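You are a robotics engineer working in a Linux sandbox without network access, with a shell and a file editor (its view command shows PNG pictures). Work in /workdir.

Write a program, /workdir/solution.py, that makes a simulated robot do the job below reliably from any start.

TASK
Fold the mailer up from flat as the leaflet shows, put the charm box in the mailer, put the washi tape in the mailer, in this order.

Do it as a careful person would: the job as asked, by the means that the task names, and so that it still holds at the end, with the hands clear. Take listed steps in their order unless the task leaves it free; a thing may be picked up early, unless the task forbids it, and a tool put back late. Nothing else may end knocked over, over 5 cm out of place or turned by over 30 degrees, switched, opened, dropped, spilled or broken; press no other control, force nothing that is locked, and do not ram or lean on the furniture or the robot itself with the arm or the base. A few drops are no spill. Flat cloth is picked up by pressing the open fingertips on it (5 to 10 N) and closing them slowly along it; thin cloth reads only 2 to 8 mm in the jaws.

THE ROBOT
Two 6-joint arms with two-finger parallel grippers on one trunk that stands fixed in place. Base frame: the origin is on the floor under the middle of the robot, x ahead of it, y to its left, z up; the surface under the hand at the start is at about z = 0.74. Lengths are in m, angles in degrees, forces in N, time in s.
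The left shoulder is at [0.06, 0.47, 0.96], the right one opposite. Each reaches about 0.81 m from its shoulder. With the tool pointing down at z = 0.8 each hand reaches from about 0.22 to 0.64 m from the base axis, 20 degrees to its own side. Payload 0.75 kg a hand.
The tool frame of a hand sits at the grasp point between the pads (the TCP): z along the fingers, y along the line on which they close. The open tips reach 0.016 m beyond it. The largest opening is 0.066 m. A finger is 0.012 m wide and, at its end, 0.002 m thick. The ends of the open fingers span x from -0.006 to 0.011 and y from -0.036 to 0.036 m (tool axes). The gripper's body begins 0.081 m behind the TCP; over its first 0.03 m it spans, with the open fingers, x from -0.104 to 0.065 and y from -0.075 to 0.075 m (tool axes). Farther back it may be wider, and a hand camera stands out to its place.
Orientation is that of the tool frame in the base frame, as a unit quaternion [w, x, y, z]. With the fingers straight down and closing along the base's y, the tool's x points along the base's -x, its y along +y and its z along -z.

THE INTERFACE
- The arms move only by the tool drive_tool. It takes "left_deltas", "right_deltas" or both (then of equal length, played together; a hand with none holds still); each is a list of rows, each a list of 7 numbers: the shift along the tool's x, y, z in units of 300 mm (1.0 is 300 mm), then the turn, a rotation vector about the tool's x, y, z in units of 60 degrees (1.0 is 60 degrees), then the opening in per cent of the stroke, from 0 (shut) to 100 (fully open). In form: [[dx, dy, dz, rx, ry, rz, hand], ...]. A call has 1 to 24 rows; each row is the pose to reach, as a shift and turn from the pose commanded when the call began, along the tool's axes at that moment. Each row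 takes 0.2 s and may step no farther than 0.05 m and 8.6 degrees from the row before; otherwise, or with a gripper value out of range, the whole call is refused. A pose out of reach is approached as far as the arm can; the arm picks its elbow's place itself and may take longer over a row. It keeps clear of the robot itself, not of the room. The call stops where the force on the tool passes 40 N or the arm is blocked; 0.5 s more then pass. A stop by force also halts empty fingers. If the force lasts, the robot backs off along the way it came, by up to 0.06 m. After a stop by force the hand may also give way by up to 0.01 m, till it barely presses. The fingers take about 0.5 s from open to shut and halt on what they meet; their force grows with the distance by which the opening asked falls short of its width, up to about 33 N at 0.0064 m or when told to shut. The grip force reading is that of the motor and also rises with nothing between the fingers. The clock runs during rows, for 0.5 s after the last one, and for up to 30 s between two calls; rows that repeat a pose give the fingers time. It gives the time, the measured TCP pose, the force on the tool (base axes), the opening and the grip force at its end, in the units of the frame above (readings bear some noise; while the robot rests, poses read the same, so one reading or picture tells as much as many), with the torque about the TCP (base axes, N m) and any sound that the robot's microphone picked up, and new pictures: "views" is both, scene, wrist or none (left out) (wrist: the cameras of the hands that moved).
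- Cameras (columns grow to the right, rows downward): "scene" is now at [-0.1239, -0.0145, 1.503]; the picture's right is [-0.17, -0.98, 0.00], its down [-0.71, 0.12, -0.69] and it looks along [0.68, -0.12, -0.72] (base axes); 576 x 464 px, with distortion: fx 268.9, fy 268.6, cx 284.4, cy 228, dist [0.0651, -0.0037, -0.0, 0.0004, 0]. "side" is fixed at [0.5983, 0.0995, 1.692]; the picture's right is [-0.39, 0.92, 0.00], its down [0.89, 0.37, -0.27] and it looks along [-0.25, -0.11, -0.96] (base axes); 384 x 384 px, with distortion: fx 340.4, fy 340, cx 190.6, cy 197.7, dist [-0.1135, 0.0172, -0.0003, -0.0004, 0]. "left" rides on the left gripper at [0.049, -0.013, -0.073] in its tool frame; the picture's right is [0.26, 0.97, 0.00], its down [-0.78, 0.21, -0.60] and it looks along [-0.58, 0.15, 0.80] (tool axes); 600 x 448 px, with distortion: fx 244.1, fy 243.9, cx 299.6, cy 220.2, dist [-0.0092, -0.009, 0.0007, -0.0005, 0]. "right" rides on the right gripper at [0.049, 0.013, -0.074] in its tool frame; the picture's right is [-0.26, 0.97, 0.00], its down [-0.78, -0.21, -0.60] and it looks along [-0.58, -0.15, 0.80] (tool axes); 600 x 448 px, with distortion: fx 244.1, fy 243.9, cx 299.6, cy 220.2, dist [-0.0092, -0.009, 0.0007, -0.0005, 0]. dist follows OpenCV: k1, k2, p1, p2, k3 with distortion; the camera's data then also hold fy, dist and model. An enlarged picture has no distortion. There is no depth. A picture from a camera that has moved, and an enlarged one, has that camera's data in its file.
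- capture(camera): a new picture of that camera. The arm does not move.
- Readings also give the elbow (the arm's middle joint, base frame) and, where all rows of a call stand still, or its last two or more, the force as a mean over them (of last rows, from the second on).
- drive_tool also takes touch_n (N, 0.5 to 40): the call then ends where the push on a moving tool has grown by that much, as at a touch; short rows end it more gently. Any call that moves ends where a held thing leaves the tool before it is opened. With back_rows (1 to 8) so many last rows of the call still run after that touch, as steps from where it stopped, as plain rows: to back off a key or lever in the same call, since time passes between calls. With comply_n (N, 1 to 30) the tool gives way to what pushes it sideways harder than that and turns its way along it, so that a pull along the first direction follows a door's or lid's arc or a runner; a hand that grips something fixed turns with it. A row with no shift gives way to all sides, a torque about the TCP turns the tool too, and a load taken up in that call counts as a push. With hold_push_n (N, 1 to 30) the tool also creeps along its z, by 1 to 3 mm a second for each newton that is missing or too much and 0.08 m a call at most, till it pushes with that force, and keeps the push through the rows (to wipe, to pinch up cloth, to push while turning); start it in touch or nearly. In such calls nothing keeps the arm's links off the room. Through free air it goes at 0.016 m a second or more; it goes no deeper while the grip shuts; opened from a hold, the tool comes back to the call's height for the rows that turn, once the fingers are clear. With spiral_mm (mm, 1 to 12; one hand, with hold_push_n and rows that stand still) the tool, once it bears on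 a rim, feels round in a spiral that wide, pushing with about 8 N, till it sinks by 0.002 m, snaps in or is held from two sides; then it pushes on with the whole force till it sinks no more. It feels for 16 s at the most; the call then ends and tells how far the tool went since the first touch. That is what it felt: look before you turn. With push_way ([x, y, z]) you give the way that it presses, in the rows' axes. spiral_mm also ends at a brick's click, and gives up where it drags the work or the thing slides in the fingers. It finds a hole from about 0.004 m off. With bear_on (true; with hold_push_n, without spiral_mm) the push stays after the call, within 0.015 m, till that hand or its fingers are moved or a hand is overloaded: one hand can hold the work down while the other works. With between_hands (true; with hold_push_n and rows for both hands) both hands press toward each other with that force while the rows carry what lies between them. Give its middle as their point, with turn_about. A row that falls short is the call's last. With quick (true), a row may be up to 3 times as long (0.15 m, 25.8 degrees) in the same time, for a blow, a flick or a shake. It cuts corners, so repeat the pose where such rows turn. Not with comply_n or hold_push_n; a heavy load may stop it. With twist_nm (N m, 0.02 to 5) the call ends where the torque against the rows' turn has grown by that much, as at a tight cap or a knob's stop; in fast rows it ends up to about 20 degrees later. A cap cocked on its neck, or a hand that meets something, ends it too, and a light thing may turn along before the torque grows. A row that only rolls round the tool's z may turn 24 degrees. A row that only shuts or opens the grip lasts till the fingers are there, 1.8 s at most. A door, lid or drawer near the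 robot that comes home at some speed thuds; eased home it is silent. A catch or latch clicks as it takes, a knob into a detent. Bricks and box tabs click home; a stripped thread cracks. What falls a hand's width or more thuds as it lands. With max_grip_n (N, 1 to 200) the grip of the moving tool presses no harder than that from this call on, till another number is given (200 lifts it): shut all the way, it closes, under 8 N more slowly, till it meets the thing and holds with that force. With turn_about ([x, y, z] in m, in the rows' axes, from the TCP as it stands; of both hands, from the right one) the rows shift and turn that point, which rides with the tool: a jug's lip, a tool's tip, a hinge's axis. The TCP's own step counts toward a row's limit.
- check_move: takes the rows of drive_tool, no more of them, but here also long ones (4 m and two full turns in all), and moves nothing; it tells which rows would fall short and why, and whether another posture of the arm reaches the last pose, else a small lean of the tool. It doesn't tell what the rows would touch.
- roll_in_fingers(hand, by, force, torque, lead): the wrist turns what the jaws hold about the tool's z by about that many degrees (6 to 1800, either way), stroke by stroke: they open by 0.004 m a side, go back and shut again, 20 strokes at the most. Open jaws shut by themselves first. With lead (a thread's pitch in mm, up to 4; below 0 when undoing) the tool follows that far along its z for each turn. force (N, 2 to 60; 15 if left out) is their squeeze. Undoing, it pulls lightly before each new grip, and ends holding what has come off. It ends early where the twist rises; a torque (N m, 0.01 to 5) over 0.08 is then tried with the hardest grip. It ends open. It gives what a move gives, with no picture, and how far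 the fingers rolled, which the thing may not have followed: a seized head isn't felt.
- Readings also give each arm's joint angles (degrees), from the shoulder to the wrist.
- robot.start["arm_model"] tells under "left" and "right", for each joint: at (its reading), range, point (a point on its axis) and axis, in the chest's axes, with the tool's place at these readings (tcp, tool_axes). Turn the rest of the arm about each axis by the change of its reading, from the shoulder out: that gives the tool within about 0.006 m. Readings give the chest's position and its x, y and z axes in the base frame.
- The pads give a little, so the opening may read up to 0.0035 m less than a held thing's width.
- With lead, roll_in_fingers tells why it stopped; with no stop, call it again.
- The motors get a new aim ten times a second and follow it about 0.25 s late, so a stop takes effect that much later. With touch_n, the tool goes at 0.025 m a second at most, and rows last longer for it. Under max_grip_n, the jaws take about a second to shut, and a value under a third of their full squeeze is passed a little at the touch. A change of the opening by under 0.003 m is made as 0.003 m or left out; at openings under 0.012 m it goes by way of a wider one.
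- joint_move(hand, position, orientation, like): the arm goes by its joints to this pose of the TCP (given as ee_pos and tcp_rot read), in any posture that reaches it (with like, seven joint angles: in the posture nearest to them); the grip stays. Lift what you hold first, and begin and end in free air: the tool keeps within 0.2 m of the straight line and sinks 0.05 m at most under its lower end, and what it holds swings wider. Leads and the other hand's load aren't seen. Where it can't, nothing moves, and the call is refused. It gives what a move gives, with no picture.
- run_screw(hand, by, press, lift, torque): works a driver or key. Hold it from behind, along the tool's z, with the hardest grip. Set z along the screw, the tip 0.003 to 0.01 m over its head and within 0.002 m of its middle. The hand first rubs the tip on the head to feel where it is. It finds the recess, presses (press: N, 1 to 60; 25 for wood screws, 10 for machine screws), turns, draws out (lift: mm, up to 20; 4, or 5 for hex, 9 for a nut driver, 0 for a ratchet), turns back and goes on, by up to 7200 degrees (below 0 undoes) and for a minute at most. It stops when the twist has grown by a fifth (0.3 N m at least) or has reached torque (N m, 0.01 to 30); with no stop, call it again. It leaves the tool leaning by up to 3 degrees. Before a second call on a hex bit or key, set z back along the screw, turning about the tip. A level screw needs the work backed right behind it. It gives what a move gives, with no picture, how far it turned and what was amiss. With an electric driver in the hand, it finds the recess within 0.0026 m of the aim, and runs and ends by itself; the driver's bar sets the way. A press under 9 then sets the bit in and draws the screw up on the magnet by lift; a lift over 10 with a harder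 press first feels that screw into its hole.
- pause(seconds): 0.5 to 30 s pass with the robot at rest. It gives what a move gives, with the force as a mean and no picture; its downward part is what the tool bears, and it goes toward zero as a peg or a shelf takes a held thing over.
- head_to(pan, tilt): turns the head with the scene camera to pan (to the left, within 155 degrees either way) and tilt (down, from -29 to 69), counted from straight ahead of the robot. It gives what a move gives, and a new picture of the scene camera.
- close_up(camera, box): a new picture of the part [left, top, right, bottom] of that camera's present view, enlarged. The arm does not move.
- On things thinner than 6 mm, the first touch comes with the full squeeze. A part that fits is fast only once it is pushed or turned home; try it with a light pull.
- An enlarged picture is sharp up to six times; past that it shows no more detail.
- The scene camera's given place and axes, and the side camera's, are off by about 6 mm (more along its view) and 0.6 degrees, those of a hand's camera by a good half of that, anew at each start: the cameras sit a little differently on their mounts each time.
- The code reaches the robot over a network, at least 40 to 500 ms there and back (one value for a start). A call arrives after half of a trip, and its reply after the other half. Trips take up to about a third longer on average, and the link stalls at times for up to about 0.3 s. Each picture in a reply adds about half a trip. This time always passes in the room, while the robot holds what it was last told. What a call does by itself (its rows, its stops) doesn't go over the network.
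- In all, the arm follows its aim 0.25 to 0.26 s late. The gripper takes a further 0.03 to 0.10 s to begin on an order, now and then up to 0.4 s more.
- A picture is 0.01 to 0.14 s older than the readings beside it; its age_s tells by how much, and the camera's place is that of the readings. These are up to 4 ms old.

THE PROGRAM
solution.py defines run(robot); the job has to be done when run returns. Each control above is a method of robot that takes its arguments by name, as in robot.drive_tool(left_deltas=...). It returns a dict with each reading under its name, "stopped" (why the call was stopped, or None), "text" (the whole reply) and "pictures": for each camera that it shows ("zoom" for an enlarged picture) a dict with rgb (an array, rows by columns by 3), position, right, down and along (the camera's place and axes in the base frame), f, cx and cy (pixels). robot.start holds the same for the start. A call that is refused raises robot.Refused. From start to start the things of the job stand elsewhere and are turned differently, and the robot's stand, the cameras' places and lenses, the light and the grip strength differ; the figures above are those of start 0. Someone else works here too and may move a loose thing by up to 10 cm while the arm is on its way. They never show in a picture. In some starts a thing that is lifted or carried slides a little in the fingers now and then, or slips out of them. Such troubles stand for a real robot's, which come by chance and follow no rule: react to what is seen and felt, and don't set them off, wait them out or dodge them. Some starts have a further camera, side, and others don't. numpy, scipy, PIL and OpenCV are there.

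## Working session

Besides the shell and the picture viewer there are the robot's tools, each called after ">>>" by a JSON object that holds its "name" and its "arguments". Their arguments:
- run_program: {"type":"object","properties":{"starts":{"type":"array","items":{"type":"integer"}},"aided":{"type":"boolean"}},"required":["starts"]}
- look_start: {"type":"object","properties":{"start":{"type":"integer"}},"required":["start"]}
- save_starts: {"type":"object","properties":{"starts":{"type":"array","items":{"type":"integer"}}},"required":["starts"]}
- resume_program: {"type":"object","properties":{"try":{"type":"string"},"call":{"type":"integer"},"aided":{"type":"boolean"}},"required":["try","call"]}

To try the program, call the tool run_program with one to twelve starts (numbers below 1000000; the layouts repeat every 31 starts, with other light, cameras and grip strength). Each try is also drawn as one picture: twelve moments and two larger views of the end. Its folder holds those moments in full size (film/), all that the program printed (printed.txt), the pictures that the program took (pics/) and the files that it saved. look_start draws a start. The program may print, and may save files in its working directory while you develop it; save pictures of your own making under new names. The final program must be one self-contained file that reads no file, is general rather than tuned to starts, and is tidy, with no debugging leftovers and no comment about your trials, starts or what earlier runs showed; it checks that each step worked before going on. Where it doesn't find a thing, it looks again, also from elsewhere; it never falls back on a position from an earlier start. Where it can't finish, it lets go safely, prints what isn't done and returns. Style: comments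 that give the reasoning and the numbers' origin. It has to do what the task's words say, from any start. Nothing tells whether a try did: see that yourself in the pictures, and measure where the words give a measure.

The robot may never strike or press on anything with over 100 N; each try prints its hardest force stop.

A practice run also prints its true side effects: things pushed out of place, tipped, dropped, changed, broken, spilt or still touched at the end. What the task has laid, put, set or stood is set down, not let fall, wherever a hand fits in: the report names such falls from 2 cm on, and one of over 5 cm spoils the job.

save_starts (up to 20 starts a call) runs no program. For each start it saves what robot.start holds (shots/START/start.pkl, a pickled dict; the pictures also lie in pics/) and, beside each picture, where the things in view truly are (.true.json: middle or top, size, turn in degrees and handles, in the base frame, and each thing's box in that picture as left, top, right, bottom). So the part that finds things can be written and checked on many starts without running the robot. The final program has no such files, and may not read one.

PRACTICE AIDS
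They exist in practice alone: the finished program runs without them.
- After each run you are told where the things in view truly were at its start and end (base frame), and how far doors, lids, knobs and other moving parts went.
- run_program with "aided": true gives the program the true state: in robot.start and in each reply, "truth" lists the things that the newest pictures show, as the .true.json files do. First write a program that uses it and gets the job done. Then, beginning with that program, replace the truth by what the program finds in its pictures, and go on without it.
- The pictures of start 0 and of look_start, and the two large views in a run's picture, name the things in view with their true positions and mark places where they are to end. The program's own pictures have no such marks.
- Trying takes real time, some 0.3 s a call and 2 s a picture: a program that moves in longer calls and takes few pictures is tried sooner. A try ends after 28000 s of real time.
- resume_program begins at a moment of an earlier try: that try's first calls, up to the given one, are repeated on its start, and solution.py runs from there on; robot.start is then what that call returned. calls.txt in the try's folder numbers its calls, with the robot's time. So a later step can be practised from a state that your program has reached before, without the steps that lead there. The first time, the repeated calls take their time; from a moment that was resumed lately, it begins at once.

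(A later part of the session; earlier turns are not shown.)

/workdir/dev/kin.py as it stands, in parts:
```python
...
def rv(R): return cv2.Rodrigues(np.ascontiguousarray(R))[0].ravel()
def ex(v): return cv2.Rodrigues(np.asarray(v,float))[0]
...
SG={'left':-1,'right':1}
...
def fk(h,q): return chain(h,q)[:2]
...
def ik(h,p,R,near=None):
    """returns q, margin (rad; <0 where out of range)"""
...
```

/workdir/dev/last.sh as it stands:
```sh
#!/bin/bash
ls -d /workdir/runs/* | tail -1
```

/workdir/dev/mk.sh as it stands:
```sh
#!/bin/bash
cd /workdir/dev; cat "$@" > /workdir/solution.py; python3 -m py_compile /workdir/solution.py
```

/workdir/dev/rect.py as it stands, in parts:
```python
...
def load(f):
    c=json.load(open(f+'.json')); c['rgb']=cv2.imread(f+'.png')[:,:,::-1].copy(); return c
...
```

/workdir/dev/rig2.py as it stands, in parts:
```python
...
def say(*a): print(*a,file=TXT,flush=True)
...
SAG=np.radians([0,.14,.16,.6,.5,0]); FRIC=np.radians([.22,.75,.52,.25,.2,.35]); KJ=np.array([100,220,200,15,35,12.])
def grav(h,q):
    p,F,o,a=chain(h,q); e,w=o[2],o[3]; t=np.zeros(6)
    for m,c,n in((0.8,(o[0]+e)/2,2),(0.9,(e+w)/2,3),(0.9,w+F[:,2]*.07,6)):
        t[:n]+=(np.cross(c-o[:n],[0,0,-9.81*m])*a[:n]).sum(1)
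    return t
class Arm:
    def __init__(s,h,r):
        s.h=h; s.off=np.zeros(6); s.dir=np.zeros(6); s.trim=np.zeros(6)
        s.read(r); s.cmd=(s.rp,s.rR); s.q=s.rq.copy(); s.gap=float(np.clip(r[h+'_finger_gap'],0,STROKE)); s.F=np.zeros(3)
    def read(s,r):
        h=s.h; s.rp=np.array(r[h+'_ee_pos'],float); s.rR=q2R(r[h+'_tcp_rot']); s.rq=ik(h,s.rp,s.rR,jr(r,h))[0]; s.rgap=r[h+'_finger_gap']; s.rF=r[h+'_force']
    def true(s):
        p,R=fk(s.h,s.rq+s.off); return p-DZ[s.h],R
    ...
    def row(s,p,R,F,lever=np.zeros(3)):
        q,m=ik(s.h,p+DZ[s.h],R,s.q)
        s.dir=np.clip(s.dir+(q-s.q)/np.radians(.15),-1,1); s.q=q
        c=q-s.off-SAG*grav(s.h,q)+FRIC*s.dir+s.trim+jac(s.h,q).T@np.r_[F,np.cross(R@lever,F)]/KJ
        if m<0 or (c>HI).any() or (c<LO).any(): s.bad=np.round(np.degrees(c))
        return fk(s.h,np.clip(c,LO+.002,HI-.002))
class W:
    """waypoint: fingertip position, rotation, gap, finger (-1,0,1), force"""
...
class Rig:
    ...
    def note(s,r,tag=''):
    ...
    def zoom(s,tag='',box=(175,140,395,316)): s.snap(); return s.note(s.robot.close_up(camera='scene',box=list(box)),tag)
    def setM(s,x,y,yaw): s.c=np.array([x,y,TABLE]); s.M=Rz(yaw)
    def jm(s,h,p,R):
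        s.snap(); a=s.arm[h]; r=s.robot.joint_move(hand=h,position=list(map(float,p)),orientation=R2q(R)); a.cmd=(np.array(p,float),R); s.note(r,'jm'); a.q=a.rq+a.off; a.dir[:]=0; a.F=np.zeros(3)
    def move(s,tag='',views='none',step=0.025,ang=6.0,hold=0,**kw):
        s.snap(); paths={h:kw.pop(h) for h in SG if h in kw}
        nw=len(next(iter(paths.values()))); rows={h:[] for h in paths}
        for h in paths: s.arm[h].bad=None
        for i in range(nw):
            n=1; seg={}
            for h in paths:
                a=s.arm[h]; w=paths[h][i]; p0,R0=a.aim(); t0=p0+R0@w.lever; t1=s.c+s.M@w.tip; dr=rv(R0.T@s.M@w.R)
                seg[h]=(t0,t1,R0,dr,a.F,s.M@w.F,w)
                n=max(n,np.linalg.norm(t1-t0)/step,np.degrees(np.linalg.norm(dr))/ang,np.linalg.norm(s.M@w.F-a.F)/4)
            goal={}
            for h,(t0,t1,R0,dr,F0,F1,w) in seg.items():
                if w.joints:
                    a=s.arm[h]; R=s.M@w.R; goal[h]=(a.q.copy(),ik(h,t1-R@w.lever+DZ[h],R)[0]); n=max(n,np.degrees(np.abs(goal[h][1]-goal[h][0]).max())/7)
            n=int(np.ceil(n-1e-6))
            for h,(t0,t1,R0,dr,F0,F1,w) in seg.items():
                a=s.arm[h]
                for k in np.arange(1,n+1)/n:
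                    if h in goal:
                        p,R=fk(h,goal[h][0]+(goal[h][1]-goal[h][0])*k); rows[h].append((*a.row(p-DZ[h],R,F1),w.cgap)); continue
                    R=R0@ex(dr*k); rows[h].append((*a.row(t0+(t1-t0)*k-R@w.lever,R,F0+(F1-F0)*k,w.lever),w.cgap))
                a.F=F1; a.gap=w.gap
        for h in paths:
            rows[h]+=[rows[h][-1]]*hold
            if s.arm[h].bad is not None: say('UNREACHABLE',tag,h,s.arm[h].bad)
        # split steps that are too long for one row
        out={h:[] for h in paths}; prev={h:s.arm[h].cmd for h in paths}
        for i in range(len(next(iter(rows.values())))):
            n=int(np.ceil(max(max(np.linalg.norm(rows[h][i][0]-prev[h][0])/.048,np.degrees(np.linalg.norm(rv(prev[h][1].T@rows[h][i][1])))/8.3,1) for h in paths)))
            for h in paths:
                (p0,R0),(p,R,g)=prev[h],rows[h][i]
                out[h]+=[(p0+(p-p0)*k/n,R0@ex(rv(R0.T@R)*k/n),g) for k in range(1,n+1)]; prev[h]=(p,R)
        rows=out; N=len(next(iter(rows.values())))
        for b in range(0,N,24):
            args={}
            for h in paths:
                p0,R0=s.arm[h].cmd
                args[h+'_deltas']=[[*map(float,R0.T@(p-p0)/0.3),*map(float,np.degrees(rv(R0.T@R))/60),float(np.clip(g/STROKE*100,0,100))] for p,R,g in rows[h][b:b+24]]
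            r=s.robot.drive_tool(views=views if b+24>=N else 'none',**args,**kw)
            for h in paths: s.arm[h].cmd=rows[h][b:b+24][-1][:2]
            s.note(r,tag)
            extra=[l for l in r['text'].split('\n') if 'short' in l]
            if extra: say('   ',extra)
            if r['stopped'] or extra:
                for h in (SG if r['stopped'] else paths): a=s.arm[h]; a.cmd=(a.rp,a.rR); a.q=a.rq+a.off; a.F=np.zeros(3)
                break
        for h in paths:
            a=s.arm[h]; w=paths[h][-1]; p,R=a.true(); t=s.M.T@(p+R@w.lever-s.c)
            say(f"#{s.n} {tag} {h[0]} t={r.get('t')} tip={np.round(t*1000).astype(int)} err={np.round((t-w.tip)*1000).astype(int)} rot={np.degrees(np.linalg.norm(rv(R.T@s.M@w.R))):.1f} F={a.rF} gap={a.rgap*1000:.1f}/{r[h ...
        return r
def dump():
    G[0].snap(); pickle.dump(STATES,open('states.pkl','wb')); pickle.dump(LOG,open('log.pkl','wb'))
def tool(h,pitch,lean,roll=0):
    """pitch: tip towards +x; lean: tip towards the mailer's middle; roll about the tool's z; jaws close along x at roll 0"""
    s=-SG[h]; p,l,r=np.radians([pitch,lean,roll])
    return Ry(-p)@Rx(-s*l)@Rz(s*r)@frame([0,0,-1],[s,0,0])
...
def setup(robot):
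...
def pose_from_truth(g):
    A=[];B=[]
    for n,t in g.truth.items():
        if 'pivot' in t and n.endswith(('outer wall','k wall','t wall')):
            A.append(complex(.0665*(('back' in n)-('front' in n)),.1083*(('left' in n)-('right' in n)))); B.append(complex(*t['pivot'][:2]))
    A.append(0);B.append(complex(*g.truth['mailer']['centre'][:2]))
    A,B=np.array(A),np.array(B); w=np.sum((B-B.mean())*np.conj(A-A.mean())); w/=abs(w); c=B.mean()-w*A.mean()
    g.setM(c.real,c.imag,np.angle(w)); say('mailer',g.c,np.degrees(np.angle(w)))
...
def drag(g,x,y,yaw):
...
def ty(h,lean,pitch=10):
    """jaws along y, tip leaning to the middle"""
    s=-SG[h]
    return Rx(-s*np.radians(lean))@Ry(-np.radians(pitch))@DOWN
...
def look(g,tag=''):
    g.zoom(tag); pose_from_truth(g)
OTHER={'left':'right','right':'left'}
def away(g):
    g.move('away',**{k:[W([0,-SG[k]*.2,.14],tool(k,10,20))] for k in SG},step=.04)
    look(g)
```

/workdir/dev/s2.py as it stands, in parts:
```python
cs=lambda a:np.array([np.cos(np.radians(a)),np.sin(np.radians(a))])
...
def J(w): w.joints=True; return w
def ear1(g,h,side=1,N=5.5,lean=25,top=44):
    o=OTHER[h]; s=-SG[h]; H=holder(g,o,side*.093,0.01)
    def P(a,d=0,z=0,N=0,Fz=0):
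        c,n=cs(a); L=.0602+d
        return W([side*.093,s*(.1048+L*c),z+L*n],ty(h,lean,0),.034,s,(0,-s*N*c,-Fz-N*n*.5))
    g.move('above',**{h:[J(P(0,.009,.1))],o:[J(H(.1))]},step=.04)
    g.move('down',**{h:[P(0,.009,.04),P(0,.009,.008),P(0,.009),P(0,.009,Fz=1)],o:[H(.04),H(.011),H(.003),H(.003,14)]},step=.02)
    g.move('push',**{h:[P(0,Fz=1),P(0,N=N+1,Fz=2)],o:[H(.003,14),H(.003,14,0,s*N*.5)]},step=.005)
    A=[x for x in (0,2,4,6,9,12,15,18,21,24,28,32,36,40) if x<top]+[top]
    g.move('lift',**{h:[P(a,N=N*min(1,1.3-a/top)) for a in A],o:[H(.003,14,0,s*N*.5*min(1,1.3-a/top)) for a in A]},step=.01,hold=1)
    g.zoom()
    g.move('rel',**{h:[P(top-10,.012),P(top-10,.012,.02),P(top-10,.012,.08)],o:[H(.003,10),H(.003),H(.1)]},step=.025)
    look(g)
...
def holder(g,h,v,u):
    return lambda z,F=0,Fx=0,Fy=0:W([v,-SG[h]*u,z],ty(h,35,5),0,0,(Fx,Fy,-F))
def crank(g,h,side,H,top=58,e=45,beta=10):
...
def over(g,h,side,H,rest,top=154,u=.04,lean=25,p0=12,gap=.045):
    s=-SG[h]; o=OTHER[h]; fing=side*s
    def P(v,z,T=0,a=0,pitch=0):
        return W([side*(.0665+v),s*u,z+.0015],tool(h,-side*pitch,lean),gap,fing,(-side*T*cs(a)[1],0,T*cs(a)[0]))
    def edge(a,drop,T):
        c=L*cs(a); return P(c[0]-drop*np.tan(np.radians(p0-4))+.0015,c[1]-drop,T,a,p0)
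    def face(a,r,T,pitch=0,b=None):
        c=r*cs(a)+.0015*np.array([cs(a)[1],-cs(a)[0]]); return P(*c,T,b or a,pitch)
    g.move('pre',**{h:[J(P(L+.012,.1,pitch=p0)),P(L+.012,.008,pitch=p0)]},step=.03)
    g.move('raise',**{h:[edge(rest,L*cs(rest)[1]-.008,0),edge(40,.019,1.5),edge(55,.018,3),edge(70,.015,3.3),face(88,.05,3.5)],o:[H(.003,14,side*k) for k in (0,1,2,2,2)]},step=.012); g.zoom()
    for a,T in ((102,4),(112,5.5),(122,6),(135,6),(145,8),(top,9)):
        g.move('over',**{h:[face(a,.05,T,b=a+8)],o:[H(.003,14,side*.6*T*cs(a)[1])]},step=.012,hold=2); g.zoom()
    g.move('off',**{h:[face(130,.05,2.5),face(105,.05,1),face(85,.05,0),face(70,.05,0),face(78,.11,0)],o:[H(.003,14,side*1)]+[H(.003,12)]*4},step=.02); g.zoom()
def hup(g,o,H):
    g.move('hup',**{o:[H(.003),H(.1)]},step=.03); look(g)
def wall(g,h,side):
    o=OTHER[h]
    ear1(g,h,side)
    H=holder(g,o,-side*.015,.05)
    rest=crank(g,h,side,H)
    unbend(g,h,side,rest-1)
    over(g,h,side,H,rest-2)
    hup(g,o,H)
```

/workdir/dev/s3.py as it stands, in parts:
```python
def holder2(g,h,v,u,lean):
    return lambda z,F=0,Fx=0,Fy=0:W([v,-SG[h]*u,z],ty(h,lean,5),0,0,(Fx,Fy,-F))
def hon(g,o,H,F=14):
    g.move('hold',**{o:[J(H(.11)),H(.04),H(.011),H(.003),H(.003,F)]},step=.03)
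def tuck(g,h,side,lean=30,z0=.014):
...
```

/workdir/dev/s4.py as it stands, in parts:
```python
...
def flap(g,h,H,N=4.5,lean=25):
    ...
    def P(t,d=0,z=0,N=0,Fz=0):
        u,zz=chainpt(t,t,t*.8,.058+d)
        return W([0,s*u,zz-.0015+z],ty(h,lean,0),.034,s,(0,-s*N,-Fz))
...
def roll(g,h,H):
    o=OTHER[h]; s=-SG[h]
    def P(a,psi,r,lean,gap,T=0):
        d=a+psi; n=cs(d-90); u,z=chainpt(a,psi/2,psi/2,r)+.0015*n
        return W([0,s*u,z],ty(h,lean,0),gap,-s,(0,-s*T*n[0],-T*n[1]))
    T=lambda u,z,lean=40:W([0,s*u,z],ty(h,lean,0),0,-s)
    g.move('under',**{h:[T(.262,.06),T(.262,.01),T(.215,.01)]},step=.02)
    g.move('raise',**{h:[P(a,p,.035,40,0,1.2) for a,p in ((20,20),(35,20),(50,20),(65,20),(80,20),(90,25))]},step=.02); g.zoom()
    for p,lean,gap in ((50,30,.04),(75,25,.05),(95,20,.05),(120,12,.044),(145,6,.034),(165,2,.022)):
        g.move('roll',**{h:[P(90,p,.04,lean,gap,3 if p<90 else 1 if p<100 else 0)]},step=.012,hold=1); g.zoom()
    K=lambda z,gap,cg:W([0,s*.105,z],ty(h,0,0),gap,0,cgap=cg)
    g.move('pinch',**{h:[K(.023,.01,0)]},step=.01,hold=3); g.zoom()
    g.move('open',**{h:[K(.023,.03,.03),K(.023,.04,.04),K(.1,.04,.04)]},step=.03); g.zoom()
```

```bash
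cd /workdir/dev; python3 - <<'E'
s=open('rig2.py').read()
s=s.replace("""                for h in (SG if r['stopped'] else paths): a=s.arm[h]; a.cmd=(a.rp,a.rR); a.q=a.rq+a.off; a.F=np.zeros(3)
                break
""","""                old={h:s.arm[h].cmd for h in SG}
                for h in (SG if r['stopped'] else paths): a=s.arm[h]; a.cmd=fk(h,a.rq-SAG*grav(h,a.rq+a.off))
                if r['stopped'] and 'held thing' in r['stopped'] and tries<4:
                    tries+=1; k=int(r['stopped'].split('row ')[1].split()[0]); say('   resumed after',r['stopped'][:30])
                    n=len(next(iter(rows.values())))-(b+k-1)
                    rows={h:rows[h][b+k-1:] if h in rows else [(*old[h],s.arm[h].cgap)]*n for h in SG}
                    rows=s.split(rows); N=len(rows['left']); b=0; continue
                for h in (SG if r['stopped'] else paths): a=s.arm[h]; a.q=a.rq+a.off; a.F=np.zeros(3)
                break
            b+=24
""")
i=s.index("        # split steps"); j=s.index("        for b in range(0,N,24):")
s=s[:i]+"        rows=s.split(rows); N=len(next(iter(rows.values()))); b=0; tries=0\n        while b<N:\n"+s[j+len("        for b in range(0,N,24):\n"):]
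s=s.replace("""            for h in paths:
                p0,R0=s.arm[h].cmd
                args""","""            for h in rows:
                p0,R0=s.arm[h].cmd
                args""").replace("for h in paths: s.arm[h].cmd=rows[h][b:b+24][-1][:2]","for h in rows: s.arm[h].cmd=rows[h][b:b+24][-1][:2]")
s=s.replace("a.F=F1; a.gap=w.gap","a.F=F1; a.gap=w.gap; a.cgap=w.cgap")
s=s.replace("    def move(s,tag","""    def split(s,rows):
        out={h:[] for h in rows}; prev={h:s.arm[h].cmd for h in rows}
        for i in range(len(next(iter(rows.values())))):
            n=int(np.ceil(max(max(np.linalg.norm(rows[h][i][0]-prev[h][0])/.048,np.degrees(np.linalg.norm(rv(prev[h][1].T@rows[h][i][1])))/8.3,1) for h in rows)))
            for h in rows:
                (p0,R0),(p,R,g)=prev[h],rows[h][i]
                out[h]+=[(p0+(p-p0)*k/n,R0@ex(rv(R0.T@R)*k/n),g) for k in range(1,n+1)]; prev[h]=(p,R)
        return out
    def move(s,tag""")
s=s.replace("s.h=h; s.off=np.zeros(6);","s.h=h; s.cgap=STROKE; s.off=np.zeros(6);")
s=s.replace("        if m<0 or (c>HI)","        TRACE.append((s.h,c,p,R))\n        if m<0 or (c>HI)").replace("LOG=[]; ","LOG=[]; TRACE=[]; ")
open('rig2.py','w').write(s)
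E
cat > dry.py <<'E'
# dry run: joint ranges per step
import sys,os
os.chdir('/tmp')
src=''.join(open('/workdir/dev/'+f).read() for f in sys.argv[1].split(','))
exec(src)
import pickle as pk
class Fake:
    def __init__(s): s.start=pk.load(open('/workdir/shots/2/start.pkl','rb'))
def dry(x,y,yaw,fn,show=True):
    g=Rig(Fake()); g.setM(x,y,np.radians(yaw)); out=[]
    for h in SG:
        a=g.arm[h]; a.q=ik(h,np.array([.4,-.26*SG[h],.9]),tool(h,10,20))[0]; a.cmd=fk(h,a.q)
    g.zoom=lambda *a,**k:None; globals()['look']=lambda *a,**k:None
    class R:
        def drive_tool(s,**k): return {'text':'','stopped':None,'left_gripper_force':0,'right_gripper_force':0}
    g.robot=R(); mv=g.move
    def move(tag='',**k):
        TRACE.clear(); mv(tag,**k)
        for h in SG:
            Q=np.degrees([c for hh,c,p,R in TRACE if hh==h])
            if len(Q): out.append((tag,h,Q.min(0),Q.max(0)))
    g.move=move; fn(g)
    agg={}
    for tag,h,lo,hi in out:
        k=(tag,h[0]); agg[k]=(np.minimum(agg[k][0],lo),np.maximum(agg[k][1],hi)) if k in agg else (lo,hi)
    return agg
def brief(agg):
    o=[]
    for h in 'lr':
        A=[(k[0],v) for k,v in agg.items() if k[1]==h]
        if not A: continue
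        w=lambda f:max(A,key=lambda kv:f(kv[1]))
        a=w(lambda v:v[1][1]); b=w(lambda v:max(-v[0][3],v[1][3])); c=w(lambda v:-v[0][4]); d=w(lambda v:max(-v[0][5],v[1][5]))
        o.append(f"{h}: q1<{a[1][1][1]:.0f}({a[0]}) |q3|<{max(-b[1][0][3],b[1][1][3]):.0f}({b[0]}) q4>{c[1][0][4]:.0f}({c[0]}) |q5|<{max(-d[1][0][5],d[1][1][5]):.0f}")
    return ' | '.join(o)
exec(open('/workdir/dev/'+sys.argv[2]).read())
E
cat > d1.py <<'E'
H=lambda g,o,side:holder(g,o,-side*.015,.05)
for pose in ((.40,.02,7),(.43,.02,7),(.43,.02,15),(.46,.02,7),(.46,.0,-7)):
    print(pose)
    for name,fn in (('earB',lambda g:ear1(g,'left',1)),('crankB',lambda g:crank(g,'left',1,H(g,'right',1))),('overB',lambda g:over(g,'left',1,H(g,'right',1),22)),
      ('earF',lambda g:ear1(g,'left',-1)),('crankF',lambda g:crank(g,'left',-1,H(g,'right',-1))),('overF',lambda g:over(g,'left',-1,H(g,'right',-1),22)),
      ('tuckL',lambda g:(tuck(g,'left',1),tuck(g,'left',-1))),('tuckR',lambda g:(tuck(g,'right',1),tuck(g,'right',-1)))):
        print('  ',name,brief(dry(*pose,fn)))
E
python3 dry.py kin.py,rig2.py,s2.py,s3.py,s4.py d1.py
```

```text
(0.4, 0.02, 7)
   earB l: q1<39(push) |q3|<38(push) q4>37(down) |q5|<76 | r: q1<64(down) |q3|<37(down) q4>42(above) |q5|<75
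   crankB l: q1<45(pinch) |q3|<161(crank) q4>27(back) |q5|<147 | r: q1<44(under) |q3|<58(under) q4>28(under) |q5|<76
   overB l: q1<59(pre) |q3|<33(raise) q4>34(over) |q5|<79 | r: q1<45(raise) |q3|<55(off) q4>27(over) |q5|<77
   earF l: q1<23(push) |q3|<67(down) q4>16(push) |q5|<75 | r: q1<41(down) |q3|<68(down) q4>20(push) |q5|<76
   crankF l: q1<32(crank) |q3|<181(pinch) q4>13(pre) |q5|<110 | r: q1<48(under) |q3|<52(under) q4>32(under) |q5|<77
   overF l: q1<38(over) |q3|<28(off) q4>9(pre) |q5|<75 | r: q1<48(over) |q3|<49(off) q4>32(off) |q5|<77
   tuckL l: q1<41(pinch) |q3|<80(pre) q4>19(pre) |q5|<115
   tuckR r: q1<52(pinch) |q3|<58(pre) q4>30(pre) |q5|<108
(0.43, 0.02, 7)
   earB l: q1<42(push) |q3|<36(push) q4>41(down) |q5|<76 | r: q1<71(down) |q3|<34(down) q4>42(above) |q5|<75
   crankB l: q1<49(pinch) |q3|<155(crank) q4>26(back) |q5|<143 | r: q1<47(under) |q3|<53(under) q4>32(under) |q5|<76
   overB l: q1<67(pre) |q3|<32(raise) q4>37(over) |q5|<79 | r: q1<48(raise) |q3|<50(off) q4>31(over) |q5|<77
   earF l: q1<25(push) |q3|<59(down) q4>19(push) |q5|<75 | r: q1<43(down) |q3|<62(down) q4>23(down) |q5|<76
   crankF l: q1<35(crank) |q3|<174(pinch) q4>14(pre) |q5|<107 | r: q1<51(under) |q3|<48(under) q4>36(under) |q5|<77
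   overF l: q1<41(over) |q3|<28(off) q4>10(pre) |q5|<75 | r: q1<51(over) |q3|<45(off) q4>36(off) |q5|<77
   tuckL l: q1<44(pinch) |q3|<71(pre) q4>21(pre) |q5|<109
   tuckR r: q1<57(pinch) |q3|<53(pre) q4>33(pre) |q5|<105
(0.43, 0.02, 15)
   earB l: q1<38(push) |q3|<38(push) q4>32(down) |q5|<76 | r: q1<84(down) |q3|<32(down) q4>43(above) |q5|<76
   crankB l: q1<43(pinch) |q3|<175(crank) q4>23(back) |q5|<153 | r: q1<50(under) |q3|<49(under) q4>40(under) |q5|<77
   overB l: q1<58(pre) |q3|<33(raise) q4>33(over) |q5|<78 | r: q1<50(raise) |q3|<46(off) q4>39(over) |q5|<77
   earF l: q1<24(push) |q3|<63(down) q4>13(down) |q5|<75 | r: q1<43(down) |q3|<59(down) q4>30(down) |q5|<77
   crankF l: q1<32(crank) |q3|<280(crank) q4>14(pre) |q5|<135 | r: q1<54(under) |q3|<45(under) q4>41(pre) |q5|<78
   overF l: q1<40(over) |q3|<24(pre) q4>14(raise) |q5|<75 | r: q1<55(over) |q3|<41(off) q4>41(raise) |q5|<77
   tuckL l: q1<41(pinch) |q3|<82(pre) q4>14(pre) |q5|<110
   tuckR r: q1<64(pinch) |q3|<47(pre) q4>41(pre) |q5|<108
(0.46, 0.02, 7)
   earB l: q1<46(push) |q3|<34(push) q4>42(above) |q5|<76 | r: q1<84(down) |q3|<30(down) q4>43(above) |q5|<75
   crankB l: q1<54(pinch) |q3|<149(crank) q4>26(back) |q5|<138 | r: q1<51(under) |q3|<49(under) q4>36(under) |q5|<76
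   overB l: q1<79(pre) |q3|<30(raise) q4>42(over) |q5|<79 | r: q1<51(raise) |q3|<45(off) q4>35(over) |q5|<77
   earF l: q1<28(push) |q3|<52(down) q4>22(down) |q5|<75 | r: q1<45(push) |q3|<56(rel) q4>26(down) |q5|<76
   crankF l: q1<38(crank) |q3|<167(pinch) q4>15(pre) |q5|<104 | r: q1<55(under) |q3|<44(under) q4>40(under) |q5|<77
   overF l: q1<45(over) |q3|<27(off) q4>12(pre) |q5|<75 | r: q1<55(over) |q3|<41(off) q4>40(raise) |q5|<78
   tuckL l: q1<48(pinch) |q3|<63(pre) q4>24(pre) |q5|<104
   tuckR r: q1<64(pinch) |q3|<49(pre) q4>36(pre) |q5|<102
(0.46, 0.0, -7)
   earB l: q1<61(push) |q3|<30(push) q4>43(above) |q5|<76 | r: q1<63(down) |q3|<34(rel) q4>40(rel) |q5|<75
   crankB l: q1<82(under) |q3|<115(crank) q4>33(back) |q5|<114 | r: q1<45(under) |q3|<56(under) q4>22(under) |q5|<76
   overB l: q1<79(raise) |q3|<29(raise) q4>44(pre) |q5|<80 | r: q1<45(raise) |q3|<53(off) q4>22(over) |q5|<77
   earF l: q1<33(push) |q3|<44(push) q4>35(push) |q5|<77 | r: q1<43(down) |q3|<57(down) q4>15(rel) |q5|<75
   crankF l: q1<47(crank) |q3|<127(pinch) q4>30(pre) |q5|<87 | r: q1<48(under) |q3|<50(under) q4>26(under) |q5|<76
   overF l: q1<52(over) |q3|<34(pre) q4>18(pre) |q5|<79 | r: q1<48(over) |q3|<48(off) q4>26(off) |q5|<77
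   tuckL l: q1<60(pinch) |q3|<49(pre) q4>37(pre) |q5|<105
   tuckR r: q1<51(pinch) |q3|<62(pre) q4>23(pre) |q5|<101
```

```bash
cd /workdir; cat dev/lay.py; cat dev/rect.py; ls shots; python3 - <<'E'
import json
print(open('/workdir/shots/2/pics/000_scene.true.json').read()[:1500])
E
```

```text
import sys,pickle,numpy as np,cv2
sys.path.insert(0,'/workdir/dev')
def proj(c,P):
    R=np.array([c['right'],c['down'],c['along']]);X=(P-np.array(c['position']))@R.T
    x=X[...,:2]/X[...,2:]; d=c.get('dist',[0]*5); r2=(x**2).sum(-1,keepdims=True)
    x=x*(1+d[0]*r2+d[1]*r2*r2)
    return x*[c['f'],c.get('fy',c['f'])]+[c['cx'],c['cy']]
ims=[]
for i in range(20):
    s=pickle.load(open(f'shots/{i}/start.pkl','rb')); c=s['pictures']['side']
    xs=np.arange(.75,.15,-.003); ys=np.arange(.55,-.55,-.003)
    P=np.stack([*np.meshgrid(xs,ys,indexing='ij'),np.full((len(xs),len(ys)),.74)],-1)
    uv=proj(c,P).astype(np.float32); im=cv2.remap(np.ascontiguousarray(c['rgb'][...,::-1]),uv[...,0],uv[...,1],cv2.INTER_LINEAR)
    for x in (.3,.44,.6): cv2.line(im,(0,int((.75-x)/.003)),(400,int((.75-x)/.003)),(0,0,255),1)
    cv2.putText(im,str(i),(3,15),0,.5,(0,255,255),1); ims.append(im)
cv2.imwrite('/tmp/m.png',np.vstack([np.hstack(ims[k:k+4]) for k in range(0,20,4)]))
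import json,numpy as np,cv2,sys
def load(f):
    c=json.load(open(f+'.json')); c['rgb']=cv2.imread(f+'.png')[:,:,::-1].copy(); return c
def proj(c,P):
    d=np.asarray(P,float)-np.array(c['position']); z=d@np.array(c['along']); x=d@np.array(c['right'])/z; y=d@np.array(c['down'])/z
    if c.get('dist') is not None:
        k1,k2,p1,p2,k3=c['dist']; r=x*x+y*y; k=1+k1*r+k2*r*r+k3*r**3
        x,y=x*k+2*p1*x*y+p2*(r+2*x*x),y*k+p1*(r+2*y*y)+2*p2*x*y
    return np.stack([c['cx']+c['f']*x,c['cy']+c.get('fy',c['f'])*y],-1)
if __name__=='__main__':
    c=load('/workdir/runs/002_start2/pics/008_zoom')
    s=0.0003
    U,V=np.meshgrid(np.arange(-.27,.27,s),np.arange(.15,-.15,-s))
    a=np.radians(-91.4); u=np.array([np.cos(a),np.sin(a),0]); v=np.cross([0,0,1],u)
    P=np.array([.482,-.019,.743])+U[...,None]*u+V[...,None]*v
    m=proj(c,P).astype(np.float32)
    im=cv2.remap(c['rgb'],m[...,0],m[...,1],cv2.INTER_CUBIC)
    im=np.clip(im*2.0,0,255).astype(np.uint8)
    cv2.imwrite('/workdir/pics/m1.png',im[:,:,::-1])
0
1
10
11
12
13
14
15
16
17
18
19
2
3
4
5
6
7
8
9
{"time_s": 0.0, "things": [{"name": "mailer", "centre": [0.482, -0.019, 0.741], "size": [0.216, 0.133, 0.003], "yaw": -91.0, "tilt": 0, "foot_top_z": [0.74, 0.743], "box": [244, 191, 310, 223]}, {"name": "charm box", "centre": [0.616, 0.357, 0.753], "size": [0.05, 0.05, 0.026], "yaw": 58.0, "tilt": 0, "foot_top_z": [0.74, 0.766], "box": [158, 171, 181, 189]}, {"name": "mailer inside", "top": [0.486, -0.019, 0.743], "size": [0.172, 0.106], "yaw": -91.0}, {"name": "washi tape", "centre": [0.471, -0.331, 0.75], "size": [0.044, 0.044, 0.02], "yaw": 118.0, "tilt": 0, "foot_top_z": [0.74, 0.76], "box": [362, 196, 376, 210]}, {"name": "mailer right front ear", "centre": [0.382, -0.151, 0.741], "handles": [[0.386, -0.176, 0.741]],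 "moves": "turns", "axis": [-1.0, 0.02, 0.0], "pivot": [0.381, -0.121, 0.741], "now": 0.0, "shut_open": [90.0, 0.0], "box": [309, 222, 330, 237]}, {"name": "mailer right outer wall", "centre": [0.479, -0.159, 0.741], "moves": "turns", "axis": [-1.0, 0.02, 0.0], "pivot": [0.48, -0.127, 0.741], "now": 0.0, "shut_open": [90.0, 0.0], "box": [307, 190, 330, 222]}, {"name": "mailer right wall top", "centre": [0.478, -0.193, 0.741], "moves": "turns", "axis": [-1.0, 0.02, 0.0], "pivot": [0.478, -0.19, 0.741], "now": 0.0, "shut_open": [90.0, 0.0], "box": [325, 191, 331, 220]}, {"name": "mailer front wall", "centre": [0.384, -0.016, 0.741], "moves": "turns", "axis": [0.02, 1.0, 0.0], "pivot": [0.416, -0.017, 0.741], "now": 0.0, "shut_open": [90.0, 0.0], "box": [244, 2
```

```bash
cd /workdir/dev; python3 - <<'E'
s=open('s2.py').read()
s=s.replace("""    for a,T in ((102,4),(112,5.5),(122,6),(135,6),(145,8),(top,9)):
        g.move('over',**{h:[face(a,.05,T,b=a+8)],o:[H(.003,14,side*.6*T*cs(a)[1])]},step=.012,hold=2); g.zoom()
""","""    for A in (((102,4,.05),(112,5.5,.05),(122,6,.05),(135,6,.052)),((145,10,.054),(top,13,.054))):
        g.move('over',**{h:[face(a,r,T,b=a+8) for a,T,r in A],o:[H(.003,14,side*.5*T*cs(a+8)[1]) for a,T,r in A]},step=.012,hold=2); g.zoom()
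""").replace("top=154","top=152").replace("H=holder(g,o,side*.093,0.01)","H=holder(g,o,side*.093,0.05)")
s=s.replace("    rest=crank(g,h,side,H)\n    unbend","    rest=crank(g,h,side,H); pose_from_truth(g)\n    unbend")
open('s2.py','w').write(s)
s=open('s4.py').read()
s=s.replace("""    for p,lean,gap in ((50,30,.04),(75,25,.05),(95,20,.05),(120,12,.044),(145,6,.034),(165,2,.022)):
        g.move('roll',**{h:[P(90,p,.04,lean,gap,3 if p<90 else 1 if p<100 else 0)]},step=.012,hold=1); g.zoom()
""","""    for A in (((50,30,.04),(75,25,.05),(95,20,.052)),((120,12,.046),(145,6,.036)),((165,2,.024),)):
        g.move('roll',**{h:[P(90,p,.04,lean,gap,3 if p<90 else 1 if p<100 else 0) for p,lean,gap in A]},step=.012,hold=1); g.zoom()
""")
open('s4.py','w').write(s)
E
cat > e27.py <<'E'
def run(robot):
    g=setup(robot)
    g.note(robot.head_to(pan=0,tilt=55))
    for h in SG: g.jm(h,[0.40,-0.26*SG[h],.90],tool(h,10,20))
    look(g)
    drag(g,.39,0.02,np.radians(7))
    away(g)
    try:
        wall(g,'left',1)
        away(g); drag(g,.465,0,np.radians(-8)); away(g)
        wall(g,'left',-1)
        for h in ('left','right'):
            o=OTHER[h]; H=holder2(g,o,0,.06,10)
            g.move('park',**{h:[J(W([0,-SG[h]*.2,.13],tool(h,0,30)))]},step=.04)
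            hon(g,o,H)
            tuck(g,h,1); tuck(g,h,-1)
            hup(g,o,H)
        for h in ('left','right'):
            o=OTHER[h]; H=holder2(g,o,0,.045,14)
            g.move('park',**{h:[J(W([0,-SG[h]*.24,.13],ty(h,25,0)))]},step=.04)
            hon(g,o,H)
            flap(g,h,H); roll(g,h,H)
            hup(g,o,H)
    finally: dump()
E
./mk.sh kin.py rig2.py s2.py s3.py s4.py e27.py
```

```text
(no output)
```

>>> {"name": "run_program", "arguments": {"starts": [2], "aided": true}}

```text
start 2: the program ran to its end; ended at 356 s after 194 calls; force stops 0; side effects: none; picture: runs/037_start2/film.png
truly, at the start (base frame, m): mailer middle [0.482, -0.019, 0.741], turned -91.0 degrees; charm box middle [0.616, 0.357, 0.753], turned 58.0 degrees; mailer inside top [0.486, -0.019, 0.743], turned -91.0 degrees; washi tape middle [0.471, -0.331, 0.75], turned 118.0 degrees; mailer right front ear middle [0.382, -0.151, 0.741], turned to 0.0 degrees (shut 90.0, open 0.0); mailer right outer wall middle [0.479, -0.159, 0.741], turned to 0.0 degrees (shut 90.0, open 0.0); mailer right wall top middle [0.478, -0.193, 0.741], turned to 0.0 degrees (shut 90.0, open 0.0); mailer front wall middle [0.384, -0.016, 0.741], turned to 0.0 degrees (shut 90.0, open 0.0); mailer right inner wall middle [0.477, -0.228, 0.741], turned to 0.0 degrees (shut 90.0, open 0.0); mailer right back ear middle [0.576, -0.156, 0.741], turned to 0.0 degrees (shut 90.0, open 0.0); sequin pot middle [0.58, -0.33, 0.759], turned -90.0 degrees; mailer left front ear middle [0.389, 0.119, 0.741], turned to 0.0 degrees (shut 90.0, open 0.0); mailer back wall middle [0.581, -0.021, 0.741], turned to 0.0 degrees (shut 90.0, open 0.0)
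truly, at the end (base frame, m): mailer middle [0.455, 0.005, 0.741], turned -95.0 degrees; charm box middle [0.616, 0.357, 0.753], turned 58.0 degrees; mailer inside top [0.459, 0.005, 0.743], turned -95.0 degrees; washi tape middle [0.471, -0.331, 0.75], turned 118.0 degrees; mailer right front ear middle [0.407, -0.096, 0.775], turned to 91.4 degrees (shut 90.0, open 0.0); mailer left inner wall middle [0.465, 0.136, 0.816], turned to 31.1 degrees (shut 90.0, open 0.0); mailer left front ear middle [0.423, 0.113, 0.775], turned to 88.8 degrees (shut 90.0, open 0.0); mailer front wall middle [0.385, 0.011, 0.773], turned to 83.9 degrees (shut 90.0, open 0.0); mailer right outer wall middle [0.444, -0.134, 0.742], turned to 0.7 degrees (shut 90.0, open 0.0); mailer left outer wall middle [0.465, 0.136, 0.764], turned to 44.5 degrees (shut 90.0, open 0.0); mailer left wall top middle [0.467, 0.157, 0.789], turned to 55.9 degrees (shut 90.0, open 0.0); mailer right wall top middle [0.441, -0.169, 0.742], turned to -0.1 degrees (shut 90.0, open 0.0); mailer right back ear middle [0.541, -0.137, 0.742], turned to 0.0 degrees (shut 90.0, open 0.0); mailer right inner wall middle [0.438, -0.203, 0.743], turned to 0.1 degrees (shut 90.0, open 0.0); mailer back wall middle [0.553, -0.003, 0.742], turned to 0.0 degrees (shut 90.0, open 0.0); mailer left back ear middle [0.562, 0.132, 0.742], turned to 0.0 degrees (shut 90.0, open 0.0)
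truly, parts that move: mailer right front ear turns from 90 (shut) to 0 (open) degrees: 0 at the start, -40.8 to 172 on the way, 91.4 at the end; mailer right outer wall turns from 90 (shut) to 0 (open) degrees: 0 at the start, 0 to 4.3 on the way, 0.7 at the end; mailer right wall top turns from 90 (shut) to 0 (open) degrees: 0 at the start, -0.1 to 9 on the way, -0.1 at the end; mailer front wall turns from 90 (shut) to 0 (open) degrees: 0 at the start, 0 to 150.9 on the way, 83.9 at the end; mailer right inner wall turns from 90 (shut) to 0 (open) degrees: 0 at the start, 0 to 8.6 on the way, 0.1 at the end; mailer right back ear turns from 90 (shut) to 0 (open) degrees: 0 at the start, 0 to 0.8 on the way, 0 at the end; mailer left front ear turns from 90 (shut) to 0 (open) degrees: 0 at the start, -41 to 172 on the way, 88.8 at the end; mailer back wall turns from 90 (shut) to 0 (open) degrees: 0 at the start, 0 to 1.3 on the way, 0 at the end
```

```bash
cd /workdir; cat $(dev/last.sh)/log.txt | grep  'truth\|short\|UNRE\|stopped\|resumed\|click\|sound\|over l\|pinch' | cut -c1-150
```

```text
   #1 start truth [0.482, -0.019, 0.741] -91.0 0 
   #1  truth [0.482, -0.019, 0.741] -91.0 0 
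   #4  truth [0.482, -0.019, 0.741] -91.0 0 
   #11  truth [0.411, 0.011, 0.742] -85.0 0 
   #13  truth [0.411, 0.011, 0.742] -85.0 0 
   #18  truth [0.411, 0.011, 0.742] -86.0 0 
   #20  truth [0.412, 0.012, 0.741] -86.0 0 
#23 pinch l t=44.8 tip=[102 125  21] err=[2 0 0] rot=0.3 F=[-6.5, 3.2, 2.3] gap=0.0/23 q1=50 q4=59 
   #24  truth [0.412, 0.012, 0.741] -86.0 0 
   #26  truth [0.412, 0.013, 0.741] -86.0 0 
   #29  truth [0.412, 0.013, 0.741] -86.0 0 
   #32  truth [0.412, 0.013, 0.741] -86.0 0 
   #34  truth [0.412, 0.013, 0.741] -86.0 0 
   #37  truth [0.411, 0.013, 0.741] -85.0 0 BW=1
#38 over l t=74.8 tip=[14 42 25] err=[-17   2 -14] rot=3.1 F=[5.8, -4.4, -3.2] gap=44.5/0 q1=40 q4=42 
   #39  truth [0.411, 0.013, 0.741] -85.0 0 BW=1
#40 over l t=77.2 tip=[-4 47  5] err=[-23   7 -23] rot=5.3 F=[0.4, 1.2, 6.0] gap=44.5/0 q1=41 q4=41 
   #41  truth [0.411, 0.013, 0.741] -85.0 0 BW=1
   #43  truth [0.411, 0.013, 0.741] -85.0 0 BW=1
   #45  truth [0.411, 0.013, 0.741] -85.0 0 BW=1
   #47  truth [0.411, 0.013, 0.741] -85.0 0 
   #54  truth [0.453, 0.004, 0.742] -94.0 0 BW=1
   #56  truth [0.453, 0.004, 0.742] -94.0 0 
   #61  truth [0.454, 0.004, 0.742] -95.0 0 BW=1 LFE=45
   #63  truth [0.454, 0.005, 0.742] -95.0 0 BW=1 LFE=19
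#66 pinch l t=126.4 tip=[-100  130   17] err=[ 0  6 -4] rot=1.2 F=[-4.9, 6.7, 0.3] gap=1.9/29 q1=30 q4=34 
   #67  truth [0.455, 0.005, 0.741] -95.0 0 BW=1 LFE=45
   #69  truth [0.457, 0.005, 0.743] -95.0 1 BW=1 FW=57 LFE=43 RBE=1 ROW=1
   #72  truth [0.454, 0.005, 0.741] -94.0 0 BW=1 FW=27 LFE=22 RBE=1 ROW=1
   #75  truth [0.454, 0.005, 0.741] -94.0 0 BW=1 FW=13 LFE=-1 RBE=1 ROW=1
   #77  truth [0.454, 0.005, 0.741] -94.0 0 BW=1 FW=20 LFE=8 RBE=1 ROW=1
   #80  truth [0.455, 0.005, 0.741] -94.0 0 BW=1 FW=83 LFE=8 RBE=1 ROW=1
#81 over l t=155.0 tip=[-34  38  35] err=[-3 -2 -5] rot=2.6 F=[-9.4, 1.5, 6.1] gap=45.2/2 q1=46 q4=50 
   #82  truth [0.455, 0.005, 0.741] -94.0 0 BW=1 FW=135 LFE=-1 LWT=1 RBE=1 RFE=-1
#83 over l t=157.6 tip=[-26  38  27] err=[-7 -2 -2] rot=4.2 F=[-14.2, 4.3, 20.1] gap=46.0/5 q1=48 q4=51 
   #84  truth [0.455, 0.004, 0.741] -94.0 0 BW=1 FW=151 LFE=-41 LWT=1 RBE=1 RFE=-41
   #86  truth [0.455, 0.005, 0.741] -94.0 0 BW=1 FW=83 LFE=-28 LWT=1 RBE=1 RFE=-28
   #88  truth [0.456, 0.005, 0.741] -94.0 0 BW=1 FW=83 LFE=-28 LWT=1 RBE=1 RFE=-28
   #93  truth [0.455, 0.005, 0.741] -94.0 0 FW=83 LFE=-28 LWT=1 RBE=1 RFE=-28
   #95  truth [0.455, 0.005, 0.741] -95.0 0 FW=83 LFE=-28 LWT=1 RBE=1 RFE=-28
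   #97  truth [0.455, 0.005, 0.741] -95.0 0 FW=83 LFE=-28 LWT=1 RBE=1 RFE=-28
#98 pinch l t=184.8 tip=[64 71 15] err=[1 1 1] rot=0.4 F=[-8.9, 5.1, 1.8] gap=0.0/22 q1=57 q4=57 
   #99  truth [0.455, 0.005, 0.741] -95.0 0 FW=83 LFE=-28 LWT=1 RBE=1 RFE=-28
   #101  truth [0.455, 0.005, 0.741] -95.0 0 FW=83 LFE=-28 LWT=1 RBE=1 RFE=-28
   #104  truth [0.455, 0.005, 0.741] -95.0 0 FW=81 LFE=114 LWT=1 RBE=1 RFE=-28
   #106  truth [0.455, 0.005, 0.741] -95.0 0 FW=81 LFE=59 LWT=1 RBE=1 RFE=-28
   #108  truth [0.455, 0.005, 0.741] -95.0 0 FW=80 LFE=158 LWT=1 RBE=1 RFE=-28
#109 pinch l t=203.8 tip=[-63  72  13] err=[ 0  2 -1] rot=0.7 F=[0.9, 3.7, 4.7] gap=6.8/29 q1=39 q4=38 
   #110  truth [0.455, 0.005, 0.741] -94.0 0 FW=90 LFE=172 LWT=1 RBE=1 RFE=-28
   #112  truth [0.455, 0.005, 0.741] -94.0 0 FW=82 LFE=94 LWT=1 RBE=1 RFE=-28
   #114  truth [0.455, 0.005, 0.741] -94.0 0 FW=82 LFE=94 LWT=1 RBE=1 RFE=-28
   #120  truth [0.455, 0.005, 0.741] -94.0 0 FW=82 LFE=94 LWT=1 RFE=-28
   #122  truth [0.455, 0.005, 0.741] -94.0 0 FW=82 LFE=94 LWT=1 RFE=-28
   #124  truth [0.455, 0.005, 0.741] -94.0 0 FW=82 LFE=94 LWT=1 RFE=-28
#125 pinch r t=237.7 tip=[ 65 -71  14] err=[ 2 -1  0] rot=0.2 F=[-6.3, -4.4, 1.1] gap=0.0/23 q1=52 q4=43 
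   #126  truth [0.455, 0.005, 0.741] -94.0 0 FW=82 LFE=94 LWT=1 RFE=-28
   #128  truth [0.455, 0.005, 0.741] -94.0 0 FW=82 LFE=94 LWT=1 RFE=-28
   #131  truth [0.455, 0.005, 0.741] -94.0 0 FW=82 LFE=94 LWT=1 RFE=111
   #133  truth [0.455, 0.005, 0.741] -94.0 0 FW=82 LFE=94 LWT=1 RFE=58
   #135  truth [0.455, 0.005, 0.741] -94.0 0 FW=81 LFE=94 LWT=1 RFE=152
#136 pinch r t=256.4 tip=[-64 -71  13] err=[ 0 -1 -1] rot=0.6 F=[-4.7, -6.3, 5.8] gap=6.5/29 q1=38 q4=27 
   #137  truth [0.455, 0.005, 0.741] -95.0 0 FW=91 LFE=94 LWT=1 RFE=172
   #139  truth [0.455, 0.005, 0.741] -95.0 0 FW=83 LFE=94 LWT=1 RFE=94
   #141  truth [0.455, 0.005, 0.741] -94.0 0 FW=83 LFE=94 LWT=1 RFE=94
   #147  truth [0.455, 0.005, 0.741] -95.0 0 FW=83 LFE=94 LWT=1 RFE=94
   #149  truth [0.455, 0.005, 0.741] -95.0 0 FW=83 LFE=94 LIW=7 LOW=13 LWT=8 RFE=94
   #151  truth [0.455, 0.005, 0.741] -95.0 0 FW=83 LFE=94 LIW=8 LOW=46 LWT=8 RFE=94
   #153  truth [0.455, 0.005, 0.741] -95.0 0 FW=83 LFE=94 LIW=1 LOW=18 RFE=94
   #156  truth [0.455, 0.005, 0.741] -95.0 0 FW=83 LFE=104 LIW=7 LOW=92 LWT=9 RFE=94
   #158  truth [0.455, 0.005, 0.741] -95.0 0 FW=83 LFE=94 LIW=11 LOW=90 LWT=75 RFE=94
   #160  truth [0.455, 0.005, 0.741] -95.0 0 FW=85 LFE=89 LIW=44 LOW=88 LWT=91 RFE=94
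   #162  truth [0.455, 0.005, 0.741] -95.0 0 FW=86 LFE=90 LIW=55 LOW=90 LWT=99 RFE=94
#163 pinch l t=305.4 tip=[ 2 98 31] err=[ 2 -7  8] rot=0.9 F=[-8.2, 5.6, 8.3] gap=19.8/29 q1=50 q4=68 
   #164  truth [0.455, 0.005, 0.741] -95.0 0 FW=86 LFE=90 LIW=61 LOW=90 LWT=99 RFE=94
   #166  truth [0.455, 0.005, 0.741] -95.0 0 FW=84 LFE=89 LIW=31 LOW=50 LWT=56 RFE=94
   #168  truth [0.455, 0.005, 0.741] -95.0 0 FW=84 LFE=89 LIW=31 LOW=50 LWT=56 RFE=94
   #173  truth [0.455, 0.005, 0.741] -95.0 0 FW=84 LFE=89 LIW=39 LOW=42 LWT=71 RFE=94
   #175  truth [0.455, 0.005, 0.741] -95.0 0 FW=84 LFE=89 LIW=39 LOW=42 LWT=71 RFE=94 RIW=9 ROW=4 RWT=9
   #177  truth [0.455, 0.005, 0.741] -95.0 0 FW=84 LFE=89 LIW=39 LOW=42 LWT=71 RFE=94 ROW=1
   #179  truth [0.455, 0.005, 0.741] -95.0 0 FW=84 LFE=89 LIW=39 LOW=43 LWT=71 RFE=94 ROW=1
   #182  truth [0.455, 0.005, 0.741] -95.0 0 FW=84 LFE=89 LIW=38 LOW=43 LWT=71 RFE=94 ROW=1
   #184  truth [0.455, 0.005, 0.741] -95.0 0 FW=84 LFE=89 LIW=38 LOW=43 LWT=71 RFE=94 ROW=1
   #186  truth [0.455, 0.005, 0.741] -95.0 0 FW=84 LFE=89 LIW=38 LOW=43 LWT=71 RFE=94 ROW=1
   #188  truth [0.455, 0.005, 0.741] -95.0 0 FW=84 LFE=89 LIW=38 LOW=43 LWT=71 RFE=94 ROW=1
#189 pinch r t=348.8 tip=[   0 -103   25] err=[0 2 2] rot=0.4 F=[-4.8, -5.6, 2.6] gap=1.9/28 q1=48 q4=62 
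   #190  truth [0.455, 0.005, 0.741] -95.0 0 FW=84 LFE=89 LIW=38 LOW=43 LWT=71 RFE=91 ROW=1
   #192  truth [0.455, 0.005, 0.741] -95.0 0 FW=84 LFE=89 LIW=38 LOW=43 LWT=71 RFE=91 ROW=1
   #194  truth [0.455, 0.005, 0.741] -95.0 0 FW=84 LFE=89 LIW=31 LOW=44 LWT=56 RFE=91 ROW=1
```

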